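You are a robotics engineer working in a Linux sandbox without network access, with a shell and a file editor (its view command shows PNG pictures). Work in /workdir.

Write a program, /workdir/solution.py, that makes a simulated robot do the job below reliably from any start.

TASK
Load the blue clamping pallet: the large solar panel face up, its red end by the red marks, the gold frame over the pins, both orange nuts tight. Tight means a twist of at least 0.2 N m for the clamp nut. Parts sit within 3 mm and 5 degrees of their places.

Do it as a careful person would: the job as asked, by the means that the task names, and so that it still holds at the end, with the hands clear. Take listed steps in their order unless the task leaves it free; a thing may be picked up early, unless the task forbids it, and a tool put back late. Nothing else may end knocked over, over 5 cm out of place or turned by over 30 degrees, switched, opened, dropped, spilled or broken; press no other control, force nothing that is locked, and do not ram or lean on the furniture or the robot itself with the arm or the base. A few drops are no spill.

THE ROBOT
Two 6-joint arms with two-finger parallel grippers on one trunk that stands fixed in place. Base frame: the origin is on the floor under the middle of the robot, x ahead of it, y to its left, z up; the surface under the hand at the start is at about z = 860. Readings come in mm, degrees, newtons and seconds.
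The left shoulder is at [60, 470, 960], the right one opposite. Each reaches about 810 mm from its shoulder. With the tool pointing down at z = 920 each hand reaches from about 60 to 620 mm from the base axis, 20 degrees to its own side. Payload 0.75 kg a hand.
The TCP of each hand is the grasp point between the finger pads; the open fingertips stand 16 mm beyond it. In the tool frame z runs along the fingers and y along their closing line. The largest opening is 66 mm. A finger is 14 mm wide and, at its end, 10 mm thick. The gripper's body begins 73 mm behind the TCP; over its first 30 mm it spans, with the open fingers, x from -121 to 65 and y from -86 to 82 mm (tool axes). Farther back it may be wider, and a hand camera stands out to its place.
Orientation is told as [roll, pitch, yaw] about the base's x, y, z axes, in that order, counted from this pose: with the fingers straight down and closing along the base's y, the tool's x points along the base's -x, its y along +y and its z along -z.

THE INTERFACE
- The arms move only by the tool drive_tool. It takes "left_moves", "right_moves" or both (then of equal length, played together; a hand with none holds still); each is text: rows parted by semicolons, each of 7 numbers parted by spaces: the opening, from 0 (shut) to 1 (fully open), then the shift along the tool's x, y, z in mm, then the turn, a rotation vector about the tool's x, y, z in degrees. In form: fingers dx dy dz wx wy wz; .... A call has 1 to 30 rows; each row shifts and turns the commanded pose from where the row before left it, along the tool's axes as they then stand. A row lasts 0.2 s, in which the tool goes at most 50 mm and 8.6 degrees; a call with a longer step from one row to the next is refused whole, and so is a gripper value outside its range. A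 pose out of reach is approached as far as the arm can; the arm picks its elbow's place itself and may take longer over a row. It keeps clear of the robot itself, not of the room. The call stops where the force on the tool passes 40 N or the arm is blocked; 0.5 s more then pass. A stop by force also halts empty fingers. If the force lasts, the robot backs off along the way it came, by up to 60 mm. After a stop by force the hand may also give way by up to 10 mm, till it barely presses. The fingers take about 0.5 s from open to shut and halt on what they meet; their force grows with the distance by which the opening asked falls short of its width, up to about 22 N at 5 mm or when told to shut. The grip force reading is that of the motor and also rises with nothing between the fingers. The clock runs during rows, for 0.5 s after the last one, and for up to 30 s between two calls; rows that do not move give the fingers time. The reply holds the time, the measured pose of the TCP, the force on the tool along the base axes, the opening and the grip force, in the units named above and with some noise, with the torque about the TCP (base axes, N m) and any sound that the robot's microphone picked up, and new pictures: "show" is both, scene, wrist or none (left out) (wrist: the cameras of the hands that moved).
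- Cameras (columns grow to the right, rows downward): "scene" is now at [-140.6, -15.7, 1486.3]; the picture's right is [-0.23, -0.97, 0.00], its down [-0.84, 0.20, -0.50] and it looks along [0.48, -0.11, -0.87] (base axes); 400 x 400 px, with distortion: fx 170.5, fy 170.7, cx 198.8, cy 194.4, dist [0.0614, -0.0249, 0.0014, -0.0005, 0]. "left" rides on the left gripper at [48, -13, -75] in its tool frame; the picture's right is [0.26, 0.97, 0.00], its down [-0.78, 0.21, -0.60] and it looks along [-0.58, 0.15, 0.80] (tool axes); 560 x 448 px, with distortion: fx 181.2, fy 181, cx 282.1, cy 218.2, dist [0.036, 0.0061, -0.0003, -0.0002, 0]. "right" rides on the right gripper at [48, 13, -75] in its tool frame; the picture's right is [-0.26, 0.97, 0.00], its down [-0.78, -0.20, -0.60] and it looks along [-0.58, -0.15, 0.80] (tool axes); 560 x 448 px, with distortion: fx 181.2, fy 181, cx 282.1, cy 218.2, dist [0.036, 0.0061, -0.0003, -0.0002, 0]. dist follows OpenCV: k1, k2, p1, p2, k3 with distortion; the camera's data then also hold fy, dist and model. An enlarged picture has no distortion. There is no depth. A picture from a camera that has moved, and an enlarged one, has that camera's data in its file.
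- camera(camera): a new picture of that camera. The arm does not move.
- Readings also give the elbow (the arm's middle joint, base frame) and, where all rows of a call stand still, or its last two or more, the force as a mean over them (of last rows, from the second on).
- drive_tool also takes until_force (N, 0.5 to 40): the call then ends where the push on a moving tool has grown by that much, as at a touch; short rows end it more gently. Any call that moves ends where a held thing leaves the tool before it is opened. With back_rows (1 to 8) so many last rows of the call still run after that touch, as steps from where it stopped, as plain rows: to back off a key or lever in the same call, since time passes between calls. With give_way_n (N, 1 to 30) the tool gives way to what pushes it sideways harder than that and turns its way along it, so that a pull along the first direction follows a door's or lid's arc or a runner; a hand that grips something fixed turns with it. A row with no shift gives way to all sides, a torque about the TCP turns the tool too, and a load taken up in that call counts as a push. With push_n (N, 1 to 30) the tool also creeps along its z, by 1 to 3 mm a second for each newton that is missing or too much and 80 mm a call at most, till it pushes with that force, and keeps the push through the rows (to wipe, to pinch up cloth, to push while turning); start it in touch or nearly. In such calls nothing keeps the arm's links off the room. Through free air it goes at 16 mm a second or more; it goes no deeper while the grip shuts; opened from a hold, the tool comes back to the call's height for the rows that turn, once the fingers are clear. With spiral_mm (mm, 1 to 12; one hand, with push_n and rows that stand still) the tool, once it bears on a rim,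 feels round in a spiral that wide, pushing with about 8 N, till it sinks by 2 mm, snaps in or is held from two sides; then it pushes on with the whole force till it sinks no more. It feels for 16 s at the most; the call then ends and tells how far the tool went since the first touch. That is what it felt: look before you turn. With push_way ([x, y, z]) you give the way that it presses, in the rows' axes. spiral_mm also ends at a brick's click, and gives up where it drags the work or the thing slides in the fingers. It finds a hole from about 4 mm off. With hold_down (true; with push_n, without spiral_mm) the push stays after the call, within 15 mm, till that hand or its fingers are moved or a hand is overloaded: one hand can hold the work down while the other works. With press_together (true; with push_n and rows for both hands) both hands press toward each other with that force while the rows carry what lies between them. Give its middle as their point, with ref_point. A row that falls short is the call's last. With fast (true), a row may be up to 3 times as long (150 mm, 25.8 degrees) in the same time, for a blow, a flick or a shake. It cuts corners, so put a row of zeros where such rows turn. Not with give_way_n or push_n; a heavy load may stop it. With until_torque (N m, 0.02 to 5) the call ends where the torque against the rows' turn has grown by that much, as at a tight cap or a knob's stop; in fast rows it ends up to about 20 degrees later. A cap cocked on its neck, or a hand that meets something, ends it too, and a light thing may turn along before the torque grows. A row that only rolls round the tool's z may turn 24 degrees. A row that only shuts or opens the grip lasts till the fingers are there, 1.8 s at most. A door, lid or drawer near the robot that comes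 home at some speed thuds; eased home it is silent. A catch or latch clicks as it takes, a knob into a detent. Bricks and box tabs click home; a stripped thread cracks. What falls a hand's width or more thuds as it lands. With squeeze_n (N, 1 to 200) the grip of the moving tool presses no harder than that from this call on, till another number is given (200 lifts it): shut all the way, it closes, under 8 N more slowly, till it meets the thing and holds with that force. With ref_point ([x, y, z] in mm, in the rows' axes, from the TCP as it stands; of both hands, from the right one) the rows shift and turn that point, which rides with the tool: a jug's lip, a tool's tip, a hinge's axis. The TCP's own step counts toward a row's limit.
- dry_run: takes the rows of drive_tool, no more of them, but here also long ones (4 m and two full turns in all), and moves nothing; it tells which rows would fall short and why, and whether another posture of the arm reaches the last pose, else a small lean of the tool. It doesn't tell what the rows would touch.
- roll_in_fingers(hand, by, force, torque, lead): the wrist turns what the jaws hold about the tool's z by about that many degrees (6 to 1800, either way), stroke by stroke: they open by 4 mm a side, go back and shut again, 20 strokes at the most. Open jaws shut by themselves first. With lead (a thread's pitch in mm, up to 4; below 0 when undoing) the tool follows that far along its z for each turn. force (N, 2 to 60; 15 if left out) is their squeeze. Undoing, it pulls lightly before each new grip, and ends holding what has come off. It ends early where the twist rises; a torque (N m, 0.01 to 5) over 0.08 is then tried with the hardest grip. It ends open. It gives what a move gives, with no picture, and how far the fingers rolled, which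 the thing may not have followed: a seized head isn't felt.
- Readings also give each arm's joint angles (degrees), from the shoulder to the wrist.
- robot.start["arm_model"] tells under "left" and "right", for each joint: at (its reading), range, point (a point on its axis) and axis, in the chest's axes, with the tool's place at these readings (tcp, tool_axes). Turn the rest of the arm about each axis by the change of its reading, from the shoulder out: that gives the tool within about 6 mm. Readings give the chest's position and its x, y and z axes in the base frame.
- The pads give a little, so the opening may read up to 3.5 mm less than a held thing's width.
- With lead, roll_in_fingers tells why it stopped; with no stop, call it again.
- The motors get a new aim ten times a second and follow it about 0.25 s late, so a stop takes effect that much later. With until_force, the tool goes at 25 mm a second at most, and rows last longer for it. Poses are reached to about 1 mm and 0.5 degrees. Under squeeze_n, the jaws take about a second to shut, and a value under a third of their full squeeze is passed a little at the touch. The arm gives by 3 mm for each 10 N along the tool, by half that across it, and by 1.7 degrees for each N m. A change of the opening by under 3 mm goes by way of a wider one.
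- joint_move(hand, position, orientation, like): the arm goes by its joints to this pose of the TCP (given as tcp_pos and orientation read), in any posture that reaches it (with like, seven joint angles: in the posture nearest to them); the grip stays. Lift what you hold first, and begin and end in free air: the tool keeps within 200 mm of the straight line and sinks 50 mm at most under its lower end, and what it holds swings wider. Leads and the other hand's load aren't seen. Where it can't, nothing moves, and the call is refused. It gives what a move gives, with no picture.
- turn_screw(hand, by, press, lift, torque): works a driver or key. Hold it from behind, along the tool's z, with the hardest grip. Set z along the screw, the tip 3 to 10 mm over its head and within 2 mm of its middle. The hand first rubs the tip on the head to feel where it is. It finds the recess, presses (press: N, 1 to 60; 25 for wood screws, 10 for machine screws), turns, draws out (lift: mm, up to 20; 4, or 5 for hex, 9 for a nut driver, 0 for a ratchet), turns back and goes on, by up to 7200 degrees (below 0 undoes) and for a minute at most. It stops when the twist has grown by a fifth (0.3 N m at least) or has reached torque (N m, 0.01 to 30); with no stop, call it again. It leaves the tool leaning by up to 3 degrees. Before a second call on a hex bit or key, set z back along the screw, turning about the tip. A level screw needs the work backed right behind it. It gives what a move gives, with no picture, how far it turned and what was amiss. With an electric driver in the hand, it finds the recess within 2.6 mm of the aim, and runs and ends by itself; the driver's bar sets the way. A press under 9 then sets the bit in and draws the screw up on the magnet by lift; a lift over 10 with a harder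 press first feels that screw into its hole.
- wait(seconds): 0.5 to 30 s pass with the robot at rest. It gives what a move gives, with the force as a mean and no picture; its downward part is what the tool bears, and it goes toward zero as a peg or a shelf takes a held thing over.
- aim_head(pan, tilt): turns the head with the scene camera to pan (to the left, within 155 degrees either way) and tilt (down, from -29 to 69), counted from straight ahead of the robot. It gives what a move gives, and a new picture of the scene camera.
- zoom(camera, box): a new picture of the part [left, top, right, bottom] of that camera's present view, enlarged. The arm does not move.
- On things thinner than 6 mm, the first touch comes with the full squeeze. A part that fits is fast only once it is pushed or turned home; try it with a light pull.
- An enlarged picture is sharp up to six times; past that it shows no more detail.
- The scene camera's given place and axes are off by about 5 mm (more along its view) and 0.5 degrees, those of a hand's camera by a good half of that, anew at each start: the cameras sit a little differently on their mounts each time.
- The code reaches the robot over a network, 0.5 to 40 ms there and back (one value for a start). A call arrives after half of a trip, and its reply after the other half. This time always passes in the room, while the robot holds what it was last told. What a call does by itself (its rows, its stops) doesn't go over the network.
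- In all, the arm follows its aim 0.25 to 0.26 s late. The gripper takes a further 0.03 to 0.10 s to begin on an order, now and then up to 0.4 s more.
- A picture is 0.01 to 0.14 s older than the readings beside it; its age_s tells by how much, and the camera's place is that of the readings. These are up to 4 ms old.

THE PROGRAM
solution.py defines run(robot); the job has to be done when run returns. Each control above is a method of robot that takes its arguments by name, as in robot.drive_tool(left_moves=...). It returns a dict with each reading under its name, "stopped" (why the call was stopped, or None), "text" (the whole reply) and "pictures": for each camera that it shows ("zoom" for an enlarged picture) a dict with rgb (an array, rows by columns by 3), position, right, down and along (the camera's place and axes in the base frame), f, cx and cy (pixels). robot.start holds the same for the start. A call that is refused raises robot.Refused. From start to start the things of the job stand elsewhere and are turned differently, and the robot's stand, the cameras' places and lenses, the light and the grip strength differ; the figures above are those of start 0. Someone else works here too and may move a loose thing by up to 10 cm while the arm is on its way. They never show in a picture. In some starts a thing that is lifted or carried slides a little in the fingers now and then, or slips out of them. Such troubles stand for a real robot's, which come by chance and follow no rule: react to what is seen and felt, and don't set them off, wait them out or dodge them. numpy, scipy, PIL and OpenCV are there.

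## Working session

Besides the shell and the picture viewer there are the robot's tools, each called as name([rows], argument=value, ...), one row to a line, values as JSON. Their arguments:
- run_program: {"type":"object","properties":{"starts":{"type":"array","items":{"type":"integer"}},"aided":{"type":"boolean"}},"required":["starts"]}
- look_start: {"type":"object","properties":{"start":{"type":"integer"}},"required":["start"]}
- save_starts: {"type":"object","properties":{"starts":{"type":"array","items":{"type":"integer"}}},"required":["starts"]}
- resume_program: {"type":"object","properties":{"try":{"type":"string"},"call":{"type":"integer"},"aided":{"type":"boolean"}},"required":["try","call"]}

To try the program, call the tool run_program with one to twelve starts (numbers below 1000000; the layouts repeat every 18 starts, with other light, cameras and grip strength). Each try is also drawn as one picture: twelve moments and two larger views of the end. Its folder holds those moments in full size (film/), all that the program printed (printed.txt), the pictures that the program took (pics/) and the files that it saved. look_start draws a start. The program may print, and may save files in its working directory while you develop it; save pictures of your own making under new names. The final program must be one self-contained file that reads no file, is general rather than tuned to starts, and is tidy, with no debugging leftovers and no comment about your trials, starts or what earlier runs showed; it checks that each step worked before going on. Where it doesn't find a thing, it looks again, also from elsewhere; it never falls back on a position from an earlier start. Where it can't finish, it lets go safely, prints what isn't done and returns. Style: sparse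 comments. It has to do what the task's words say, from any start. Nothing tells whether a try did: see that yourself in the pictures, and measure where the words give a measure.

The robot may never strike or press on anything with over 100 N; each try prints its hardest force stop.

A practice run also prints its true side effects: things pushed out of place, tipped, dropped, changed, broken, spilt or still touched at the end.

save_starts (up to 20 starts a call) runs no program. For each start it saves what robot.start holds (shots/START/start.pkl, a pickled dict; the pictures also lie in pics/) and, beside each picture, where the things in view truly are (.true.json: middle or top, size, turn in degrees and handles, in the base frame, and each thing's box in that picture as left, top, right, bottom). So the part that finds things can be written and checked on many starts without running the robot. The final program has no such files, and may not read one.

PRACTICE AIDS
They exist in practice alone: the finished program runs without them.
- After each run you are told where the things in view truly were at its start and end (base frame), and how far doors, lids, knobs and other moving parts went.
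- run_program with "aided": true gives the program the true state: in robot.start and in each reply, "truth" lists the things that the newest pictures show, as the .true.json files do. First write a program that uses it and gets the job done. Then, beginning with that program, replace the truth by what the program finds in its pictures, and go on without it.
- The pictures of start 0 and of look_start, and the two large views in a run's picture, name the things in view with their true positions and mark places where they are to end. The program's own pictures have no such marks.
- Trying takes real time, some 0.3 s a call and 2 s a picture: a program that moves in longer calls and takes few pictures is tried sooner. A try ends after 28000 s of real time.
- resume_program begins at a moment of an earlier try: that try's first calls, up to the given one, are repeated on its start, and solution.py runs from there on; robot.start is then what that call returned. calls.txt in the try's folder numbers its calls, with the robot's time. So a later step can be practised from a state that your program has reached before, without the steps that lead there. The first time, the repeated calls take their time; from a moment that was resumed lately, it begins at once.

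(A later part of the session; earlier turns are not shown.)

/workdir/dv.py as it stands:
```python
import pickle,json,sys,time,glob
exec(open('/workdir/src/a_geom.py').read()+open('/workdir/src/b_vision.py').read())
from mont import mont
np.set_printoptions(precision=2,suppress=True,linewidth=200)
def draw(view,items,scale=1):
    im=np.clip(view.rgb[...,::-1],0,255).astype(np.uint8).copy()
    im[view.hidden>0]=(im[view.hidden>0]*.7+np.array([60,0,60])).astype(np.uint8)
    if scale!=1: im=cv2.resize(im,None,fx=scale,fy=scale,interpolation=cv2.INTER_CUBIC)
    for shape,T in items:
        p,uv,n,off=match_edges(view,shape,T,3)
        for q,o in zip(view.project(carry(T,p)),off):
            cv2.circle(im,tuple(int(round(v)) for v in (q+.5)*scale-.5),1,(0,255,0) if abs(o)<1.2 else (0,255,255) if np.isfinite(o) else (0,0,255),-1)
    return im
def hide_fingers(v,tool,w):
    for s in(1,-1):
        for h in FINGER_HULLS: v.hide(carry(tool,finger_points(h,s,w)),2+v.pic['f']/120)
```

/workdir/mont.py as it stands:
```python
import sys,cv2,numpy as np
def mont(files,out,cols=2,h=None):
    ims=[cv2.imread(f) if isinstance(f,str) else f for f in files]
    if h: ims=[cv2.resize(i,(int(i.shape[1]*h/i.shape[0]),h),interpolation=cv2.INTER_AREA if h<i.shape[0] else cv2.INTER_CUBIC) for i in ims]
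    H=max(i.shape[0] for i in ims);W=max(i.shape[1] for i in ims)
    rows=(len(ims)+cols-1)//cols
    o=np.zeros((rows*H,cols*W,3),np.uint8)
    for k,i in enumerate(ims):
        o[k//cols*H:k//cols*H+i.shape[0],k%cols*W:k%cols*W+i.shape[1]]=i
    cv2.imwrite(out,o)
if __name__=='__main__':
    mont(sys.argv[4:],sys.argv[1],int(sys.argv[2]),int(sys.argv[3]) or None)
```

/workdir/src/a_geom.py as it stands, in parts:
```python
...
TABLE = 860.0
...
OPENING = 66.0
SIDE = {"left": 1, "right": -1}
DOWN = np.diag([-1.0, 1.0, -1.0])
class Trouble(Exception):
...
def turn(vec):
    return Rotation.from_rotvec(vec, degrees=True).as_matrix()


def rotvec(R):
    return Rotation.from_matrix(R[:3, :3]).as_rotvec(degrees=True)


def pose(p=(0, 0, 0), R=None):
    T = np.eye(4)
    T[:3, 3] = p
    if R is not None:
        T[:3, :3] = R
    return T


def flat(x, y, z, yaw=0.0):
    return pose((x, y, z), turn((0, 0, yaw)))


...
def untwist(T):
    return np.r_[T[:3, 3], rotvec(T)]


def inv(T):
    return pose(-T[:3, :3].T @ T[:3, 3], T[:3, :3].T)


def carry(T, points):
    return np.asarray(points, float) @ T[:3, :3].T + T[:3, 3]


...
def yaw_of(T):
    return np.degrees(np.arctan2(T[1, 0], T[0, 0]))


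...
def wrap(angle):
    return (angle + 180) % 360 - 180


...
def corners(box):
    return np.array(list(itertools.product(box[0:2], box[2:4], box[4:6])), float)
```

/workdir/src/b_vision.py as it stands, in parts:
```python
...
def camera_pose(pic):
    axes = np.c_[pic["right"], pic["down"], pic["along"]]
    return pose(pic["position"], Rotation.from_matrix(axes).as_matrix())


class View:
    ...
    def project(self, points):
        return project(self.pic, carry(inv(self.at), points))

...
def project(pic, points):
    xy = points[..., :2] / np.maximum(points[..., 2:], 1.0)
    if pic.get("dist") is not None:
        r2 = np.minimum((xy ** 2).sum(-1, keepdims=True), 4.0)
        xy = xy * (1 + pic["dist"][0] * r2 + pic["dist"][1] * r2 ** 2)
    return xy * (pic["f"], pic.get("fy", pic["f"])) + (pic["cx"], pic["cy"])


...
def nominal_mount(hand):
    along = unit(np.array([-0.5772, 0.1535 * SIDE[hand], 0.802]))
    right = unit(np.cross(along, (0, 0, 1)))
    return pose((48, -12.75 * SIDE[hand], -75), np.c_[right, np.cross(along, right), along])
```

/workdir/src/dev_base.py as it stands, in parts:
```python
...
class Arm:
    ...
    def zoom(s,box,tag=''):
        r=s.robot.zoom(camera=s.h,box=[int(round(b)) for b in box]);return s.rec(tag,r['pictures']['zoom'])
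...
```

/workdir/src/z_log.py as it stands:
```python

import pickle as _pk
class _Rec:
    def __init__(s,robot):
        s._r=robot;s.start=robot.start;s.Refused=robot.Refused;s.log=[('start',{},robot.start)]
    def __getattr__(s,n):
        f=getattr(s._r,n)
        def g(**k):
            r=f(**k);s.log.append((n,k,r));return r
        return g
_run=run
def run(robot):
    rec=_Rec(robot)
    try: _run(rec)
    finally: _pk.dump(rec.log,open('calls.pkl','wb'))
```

View /workdir/start0/pics/000_scene.png

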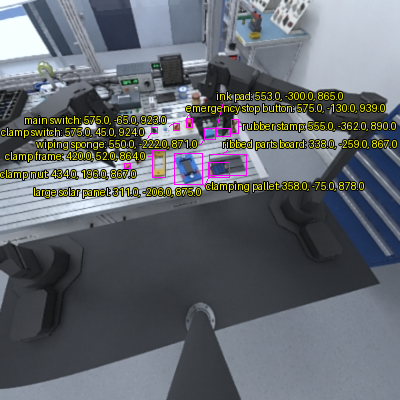

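```bash
cd /workdir && ls runs/ && ls runs/009_start5 runs/009_start5/pics | head -30; ls tmp | head -80; cat sysid.py | head -40; cat refine.py
```

```text
002_start1
003_start0
004_start0
005_start0
006_start0
007_start0
008_start0
009_start5
009_start6
runs/009_start5:
calls.pkl
calls.txt
film
film.png
pics
printed.txt
solution.py

runs/009_start5/pics:
000_left.json
000_left.png
000_right.json
000_right.png
000_scene.json
000_scene.png
002_zoom.json
002_zoom.png
006_left.json
006_left.png
007_zoom.json
007_zoom.png
008_zoom.json
008_zoom.png
012_left.json
012_left.png
014_left.json
014_left.png
016_left.json
016_left.png
009_start5.pkl
009_start6.pkl
fingers
m.png
m2.png
exec(open('dv.py').read())
from scipy.optimize import least_squares
def fk(q,h):
    s=SIDE[h];q1,q2,q3,q4,q5,q6=q
    R=turn((0,0,-s*q1));p=np.array([60,470.*s,960])
    R=R@turn((0,q2,0));p=p+R@[60,0,300]
    R=R@turn((0,q3-90,0));p=p+R@[300,0,0]
    R=R@turn((-s*q4,0,0))@turn((0,q5,0));p=p+R@[200,0,0]
    return pose(p,R@turn((-s*q6,0,0))@np.array([[0,0,1],[0,1,0],[-1,0,0.]]))
def ik(T,h,q0):
    return least_squares(lambda q:untwist(inv(T)@fk(q,h))*[1,1,1,3,3,3],q0).x
def rd(r,h): return pose(r[h+'_tcp_pos'],Rotation.from_euler('xyz',r[h+'_orientation'],degrees=True).as_matrix()@DOWN)
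def qq(r,h): return np.array(r[h+'_joint angles'])[[0,1,3,4,5,6]]
if __name__=='__main__':
  ims=[];h='left'
  for run in ('009_start5','009_start6'):
    log=pickle.load(open(f'runs/{run}/calls.pkl','rb'))
    tr=[t for t in log[0][2]['truth'] if t['name']=='clamping pallet'][0];TP=flat(*tr['centre'][:2],860,tr['yaw'])
    cmd=fk(qq(log[0][2],h),h);M=None;D=[];last=log[0][2]
    for n,k,r in log[1:]:
        if n=='zoom':
            if M is None:
                f=Fit([View(r['pictures']['zoom'],nominal_mount(h))],FingerTips(last['left_width']),np.eye(4),(4,4,4,.2,.2,.2),(40,25,12,6,3,3));M=inv(f.T)@nominal_mount(h);print(M[:3,3],f.share)
            else: ims.append(r['pictures']['zoom']['rgb'][::-1,::-1,::-1].copy())
        if n=='drive_tool':
            last=r
            if 'left_moves' in k:
                for row in k['left_moves'].split(';'): cmd=cmd@twist(np.array(row.split(),float)[1:])
        if h in r.get('pictures',{}):
            q=qq(last,h);tool=fk(q,h);v=View(r['pictures'][h],tool@M);hide_fingers(v,tool,66)
            sc,T=search([v],PALLET,(TP[0,3]-30,TP[0,3]+30,TP[1,3]-30,TP[1,3]+30),TABLE)[0];f=Fit([v],PALLET,T)
            if sc>.3 and f.share>.6: D.append(dict(q=q,qc=ik(cmd,h,q),cmd=cmd.copy(),true=TP@inv(f.T)@tool,qt=ik(TP@inv(f.T)@tool,h,q),n=n,f=np.array(last[h+'_ft_force']),rows=len(k.get('left_moves','').split(';')),sh=f.share))
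    pickle.dump(D,open(f'tmp/{run}.pkl','wb'))
    print(run,len(D))
    for d in D[:22:2]: print(d['q'],d['qc']-d['q'],d['qt']-d['q'],rotvec(d['true']@inv(fk(d['q'],h))),(d['true']-fk(d['q'],h))[:3,3])
  mont(ims,'tmp/m.png',4,300)
exec(open('dv.py').read())
from scipy.optimize import least_squares
def refine(data,shape,params):
    ms=[(v,T,*match_edges(v,shape,T,5)) for v,T in data]
    ms=[(v,T,p[np.isfinite(o)],uv[np.isfinite(o)],n[np.isfinite(o)]) for v,T,p,uv,n,o in ms]
    def field(p,ax,val,sym):
        D=np.zeros_like(p);m=np.abs((np.abs(p[:,ax]) if sym else p[:,ax])-val)<.11 if ax==2 else np.abs((np.abs(p[:,ax]) if sym else p[:,ax])-val)<1e-6
        D[m,ax]=np.sign(p[m,ax]) if sym else 1;return D
    F=[np.array([field(m[2],*q) for q in params]) for m in ms]
    n=len(params)
    def res(x):
        return np.concatenate([((v.project(carry(T@twist(x[n+1+6*k:n+7+6*k]),p+np.tensordot(x[:n],F[k],1)))-uv)*nn).sum(1)+x[n] for k,(v,T,p,uv,nn) in enumerate(ms)]+[x[:n]*.3])
    r=least_squares(res,np.zeros(n+1+6*len(ms)),loss='cauchy',f_scale=.5)
    for q,d,c in zip(params,r.x,sum((np.abs(f).sum((1,2)) for f in F))): print(q,'->',round(q[1]+d,2),int(c),end='; ')
    print('bias px',r.x[n],'med',np.median(np.abs(r.fun)))
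if __name__=='__main__':
  M={'right':pose((45.8,9.6,-73.5),nominal_mount('right')[:3,:3]),'left':pose((41.8,-16.4,-78),nominal_mount('left')[:3,:3])}
  L=pickle.load(open('runs/005_start0/log.pkl','rb'))
  def prep(ids,sh,c):
    D=[]
    for i in ids:
        l=L[i];tool=camera_pose(l['pic'])@inv(nominal_mount(l['h']));v=View(l['pic'],tool@M[l['h']]);hide_fingers(v,tool,l['w'])
        sc,T=search([v],sh,(c[0]-30,c[0]+30,c[1]-30,c[1]+30),TABLE)[0];D.append((v,Fit([v],sh,T).T))
    return D
  refine(prep((1,5,9,13,17,21),PALLET,(358,-75)),PALLET,[(0,34,1),(1,17,1),(2,18,0),(2,0,0),(0,-52.5,0),(0,-30.3,0),(1,31.3,1),(1,40.9,1),(0,41,1),(0,44,1),(1,29,1),(1,26,1),(0,26,1),(1,42.5,1)])
  refine(prep((24,25,26,27,29),FRAME,(420,52)),FRAME,[(0,39.75,1),(1,20.5,1),(2,0,0),(1,28,1)])
```

```bash
cd /workdir && python3 -c "
from mont import mont
import cv2,glob
f=['runs/009_start5/pics/002_zoom.png','runs/009_start5/pics/006_left.png','runs/009_start5/pics/008_zoom.png','runs/009_start5/pics/030_left.png']
import os
print([os.path.exists(x) for x in f])
f+=sorted(glob.glob('runs/005_start0/pics/*zoom.png'))[0:12:6]
mont([cv2.imread(x)[::-1,::-1].copy() for x in f],'tmp/m.png',3,448)
"
```

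```text
[True, True, True, False][ WARN:0@0.044] global loadsave.cpp:275 findDecoder imread_('runs/009_start5/pics/030_left.png'): can't open/read file: check file path/integrity
Traceback (most recent call last):
  File "<string>", line 8, in <module>
    mont([cv2.imread(x)[::-1,::-1].copy() for x in f],'tmp/m.png',3,448)
          ~~~~~~~~~~~~~^^^^^^^^^^^
TypeError: 'NoneType' object is not subscriptable
```

View /workdir/tmp/m.png

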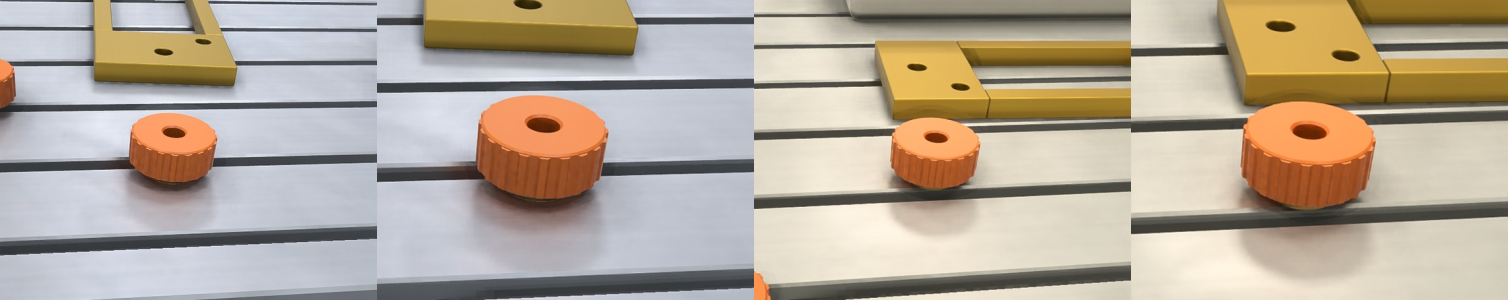

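```bash
cd /workdir && python3 -c "
from mont import mont
import cv2,glob
f=['runs/009_start5/pics/002_zoom.png','runs/009_start5/pics/006_left.png','runs/009_start5/pics/016_left.png']
f+=sorted(glob.glob('runs/005_start0/pics/*zoom.png'))[1:16:6]
mont([cv2.imread(x)[::-1,::-1].copy() for x in f],'tmp/m.png',3,448)
"
```

```text
(no output)
```

View /workdir/tmp/m.png

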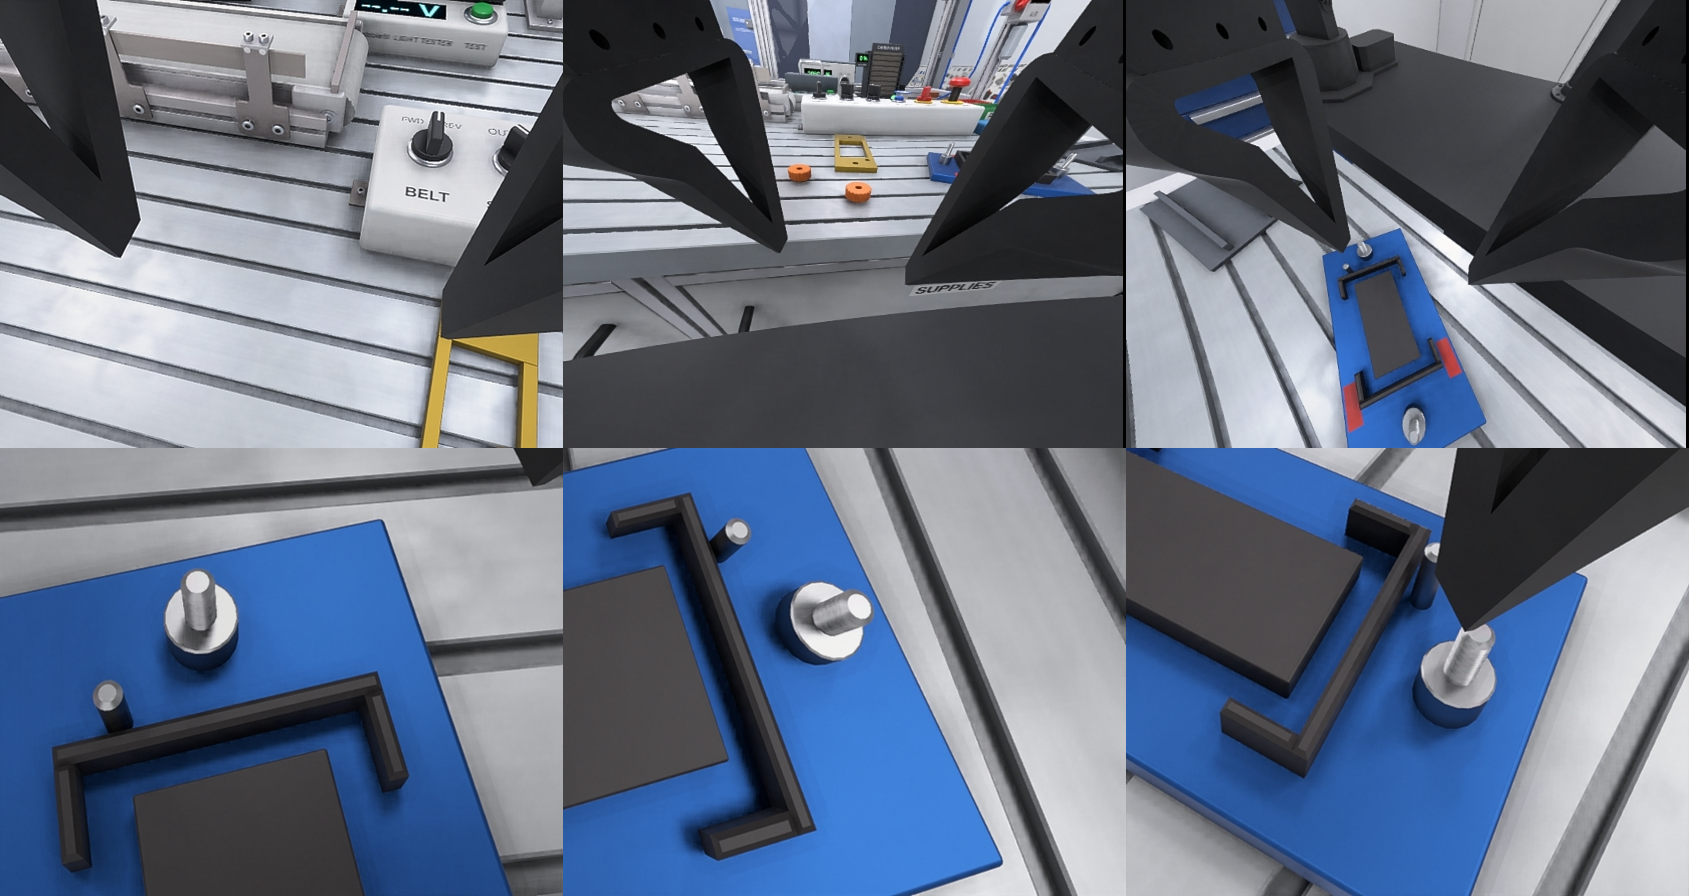

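```bash
cd /workdir
cat > src/c_arm.py <<'E'


# ---------------------------------------------------------------- the arms

UPPER_ARM, FOREARM, HAND = np.hypot(60, 300), 300.0, 200.0
FLANGE = np.array([[0, 0, 1.0], [0, 1, 0], [-1, 0, 0]])


def shoulder(hand):
    return np.array([60.0, 470 * SIDE[hand], 960])


def forward(hand, q):
    upper = turn((0, 0, q[0])) @ turn((0, q[1], 0))
    fore = upper @ turn((0, q[2], 0))
    last = fore @ Rotation.from_euler("XYX", q[3:], degrees=True).as_matrix()
    return pose(shoulder(hand) + upper @ (60, 0, 300) + fore @ (FOREARM, 0, 0) + last @ (HAND, 0, 0), last @ FLANGE)


def joints_for(hand, T):
    x, y, z = T[:3, 3] - HAND * T[:3, 2] - shoulder(hand)
    d = min(np.linalg.norm((x, y, z)), UPPER_ARM + FOREARM - 3)
    rise = np.arctan2(z, np.hypot(x, y))
    upper = rise + np.arccos((UPPER_ARM ** 2 + d ** 2 - FOREARM ** 2) / (2 * UPPER_ARM * d))
    fore = rise - np.arccos((FOREARM ** 2 + d ** 2 - UPPER_ARM ** 2) / (2 * FOREARM * d))
    swing, lift, pitch = np.degrees([np.arctan2(y, x), np.arctan2(300, 60) - upper, -fore])
    wrist = (turn((0, 0, swing)) @ turn((0, pitch, 0))).T @ T[:3, :3] @ FLANGE.T
    return np.r_[swing, lift, pitch - lift, Rotation.from_matrix(wrist).as_euler("XYX", degrees=True)]


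def stretch(hand, T):
    return np.linalg.norm(T[..., :3, 3] - HAND * T[..., :3, 2] - shoulder(hand), axis=-1)


def heading(hand, T):
    """The tool's yaw as (direction of the arm, twist of the wrist against it)."""
    reach = T[..., :3, 3] - HAND * T[..., :3, 2] - shoulder(hand)
    swing = np.degrees(np.arctan2(reach[..., 1], reach[..., 0]))
    yaw = np.degrees(np.arctan2(-T[..., 1, 0] - T[..., 0, 1], T[..., 1, 1] - T[..., 0, 0]))
    return swing, wrap(yaw - swing)


def upright(x, y, z, yaw):
    return pose((x, y, z), turn((0, 0, yaw)) @ DOWN)


class Arm:
    """One arm. `at` is where the tool really is; `aim` is the commanded pose, in the motors' own reckoning."""

    def __init__(self, robot, hand):
        self.robot, self.hand = robot, hand
        self.offsets = np.zeros(6)
        self.doubt = np.diag(np.square([0.3, 1.0, 1.0, 2.0, 2.0, 0.3]))
        self.mount = None
        self.opening = 1.0
        self.held = self.held_at = None
        self.parked = False
        self.read(robot.start)
        self.aim = forward(hand, self.joints)

    def read(self, reply):
        s = -SIDE[self.hand]
        self.joints = np.array(reply[self.hand + "_joint angles"])[[0, 1, 3, 4, 5, 6]] * (s, 1, 1, s, 1, s) - (0, 0, 90, 0, 0, 0)
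        self.at = forward(self.hand, self.joints + self.offsets)
        self.width = reply[self.hand + "_width"]
        self.force = np.array(reply[self.hand + "_ft_force"])
        self.reply = reply
        return reply

    def learn(self, T, level):
        """Correct the joint readings by a thing seen at T that is known to lie flat at this level."""
        seen = inv(self.at) @ T

        def miss(offsets):
            M = forward(self.hand, self.joints + offsets) @ seen
            return np.array([M[2, 3] - level, np.degrees(M[0, 2]), np.degrees(M[1, 2])])

        slope = np.stack([(miss(self.offsets + 0.01 * e) - miss(self.offsets)) / 0.01 for e in np.eye(6)], 1)
        self.doubt += np.eye(6) * 0.03 ** 2
        gain = self.doubt @ slope.T @ np.linalg.inv(slope @ self.doubt @ slope.T + np.diag(np.square([0.5, 0.3, 0.3])))
        self.offsets = self.offsets - gain @ miss(self.offsets)
        self.doubt = self.doubt - gain @ slope @ self.doubt
        self.read(self.reply)
        return self.at @ seen

    def as_read(self, T):
        return forward(self.hand, joints_for(self.hand, T) - self.offsets)

    def send(self, aims, **options):
        """Command these poses one after the other. Tells why the robot stopped, if it did."""
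        self.parked = False
        for k in range(0, len(aims), 30):
            rows = []
            for aim in aims[k:k + 30]:
                rows.append(" ".join("%.3f" % v for v in (self.opening, *untwist(inv(self.aim) @ aim))))
                self.aim = aim
            stopped = self.read(self.robot.drive_tool(**{self.hand + "_moves": ";".join(rows)}, **options))["stopped"]
            if stopped:
                note("stopped", self.hand, stopped, self.at[:3, 3], self.force)  # dev
                self.aim = forward(self.hand, self.joints)
                return stopped

    def way(self, start, end, step):
        spin = sum(heading(self.hand, end)) - sum(heading(self.hand, start))
        lean = rotvec((turn((0, 0, spin)) @ start[:3, :3]).T @ end[:3, :3])
        shift = end[:3, 3] - start[:3, 3]
        n = int(max(np.linalg.norm(shift) / step, (abs(spin) + np.linalg.norm(lean)) / 7.5)) + 1
        return [pose(start[:3, 3] + shift * t, turn((0, 0, spin * t)) @ start[:3, :3] @ turn(lean * t))
                for t in np.arange(1, n + 1) / n]

    def move(self, *stops, step=30):
        aims = [self.aim]
        for stop in stops:
            aims += self.way(aims[-1], self.as_read(stop), step)
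        if self.send(aims[1:]):
            raise Trouble("the %s arm was stopped on its way" % self.hand)

    def nudge(self, target, gain=1.0, step=10, **options):
        """Shift the command by what the tool still lacks; friction keeps the two apart."""
        now, then = forward(self.hand, self.joints), self.as_read(target)
        spin = turn(gain * rotvec(then[:3, :3] @ now[:3, :3].T))
        aim = pose(self.aim[:3, 3] + gain * (then[:3, 3] - now[:3, 3]), spin @ self.aim[:3, :3])
        return self.send(self.way(self.aim, aim, step), **options)

    def lack(self, target):
        return np.r_[target[:3, 3] - self.at[:3, 3], rotvec(target[:3, :3] @ self.at[:3, :3].T)]

    def fingers(self, width, **options):
        self.opening = float(np.clip(width / OPENING, 0, 1))
        return self.send([self.aim] * 3, **options)

    def picture(self, points=None):
        """The hand camera's picture; with points, enlarged round them."""
        if points is None:
            self.whole = self.read(self.robot.camera(camera=self.hand))["pictures"][self.hand]
            return self.whole
        whole = self.robot.start["pictures"][self.hand]
        box = box_round(whole, project(whole, carry(inv(self.at @ self.mount), points)))
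        return self.read(self.robot.zoom(camera=self.hand, box=box))["pictures"]["zoom"]


def box_round(pic, uv):
    size = np.array(pic["rgb"].shape[1::-1])
    low, high = np.clip(uv.min(0), 0, size), np.clip(uv.max(0), 0, size)
    span = size * np.clip(((high - low + 12) / size).max(), 1 / 6, 1)
    corner = np.clip((low + high - span) / 2, 0, size - span)
    return [int(round(v)) for v in (*corner, *(corner + span))]
E
cat > src/dev_note.py <<'E'
np.set_printoptions(precision=2, suppress=True, linewidth=200)
def note(*a):
    print(*[round(float(x), 2) if isinstance(x, (float, np.floating)) else x for x in a])
def truth(r, name): return [t for t in r.get('truth', []) if t['name'] == name]
def brief(T): return np.r_[T[:3, 3] - (0, 0, TABLE), yaw_of(T), np.degrees(T[:2, 2])]
E
cat > src/exp.py <<'E'
def run(robot):
    arms = {h: Arm(robot, h) for h in SIDE}
    for h, a in arms.items():
        note(h, a.joints, joints_for(h, a.at), heading(h, a.at))
        a.move(upright(300, 440 * SIDE[h], 1080, -20 * SIDE[h]))
        note(a.lack(upright(300, 440 * SIDE[h], 1080, -20 * SIDE[h])))
    pic = robot.aim_head(pan=0, tilt=50)["pictures"]["scene"]
    for y in (-280, 20, 320):
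        pts = corners((240, 620, y - 170, y + 170, TABLE, TABLE))
        robot.zoom(camera="scene", box=box_round(pic, project(pic, carry(inv(camera_pose(pic)), pts))))
    for h, a in arms.items():
        robot.zoom(camera=h, box=[170, 120, 390, 295])
    a = arms["right"]
    t = truth(robot.start, "large solar panel")[0]
    yaw = wrap(2 * (t["yaw"] - 30)) / 2 + 30
    a.move(upright(*t["centre"][:2], 1000, yaw), upright(*t["centre"][:2], 945, yaw))
    a.mount = nominal_mount("right")
    a.picture()
    a.picture(carry(flat(*t["centre"]), corners((-70, 70, -70, 70, 0, 0))))
E
cat src/a_geom.py src/b_vision.py src/c_arm.py src/dev_note.py src/exp.py src/z_log.py > solution.py; grep -h -i -o '"name": "[^"]*"' shots/*/pics/*.true.json | sort | uniq -c | sort -rn | head -40
```

```text
    108 "name": "clamp nut"
     54 "name": "large solar panel"
     54 "name": "clamping pallet"
     54 "name": "clamp frame"
     51 "name": "ribbed parts board"
     48 "name": "emergency stop button"
     48 "name": "clamp switch"
     48 "name": "belt switch"
     45 "name": "wiping sponge"
     45 "name": "stopper switch"
     45 "name": "reset button"
     45 "name": "main switch"
     42 "name": "rubber stamp"
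     42 "name": "ink pad"
      6 "name": "test button"
      3 "name": "pass bin"
      3 "name": "antistatic brush"
```

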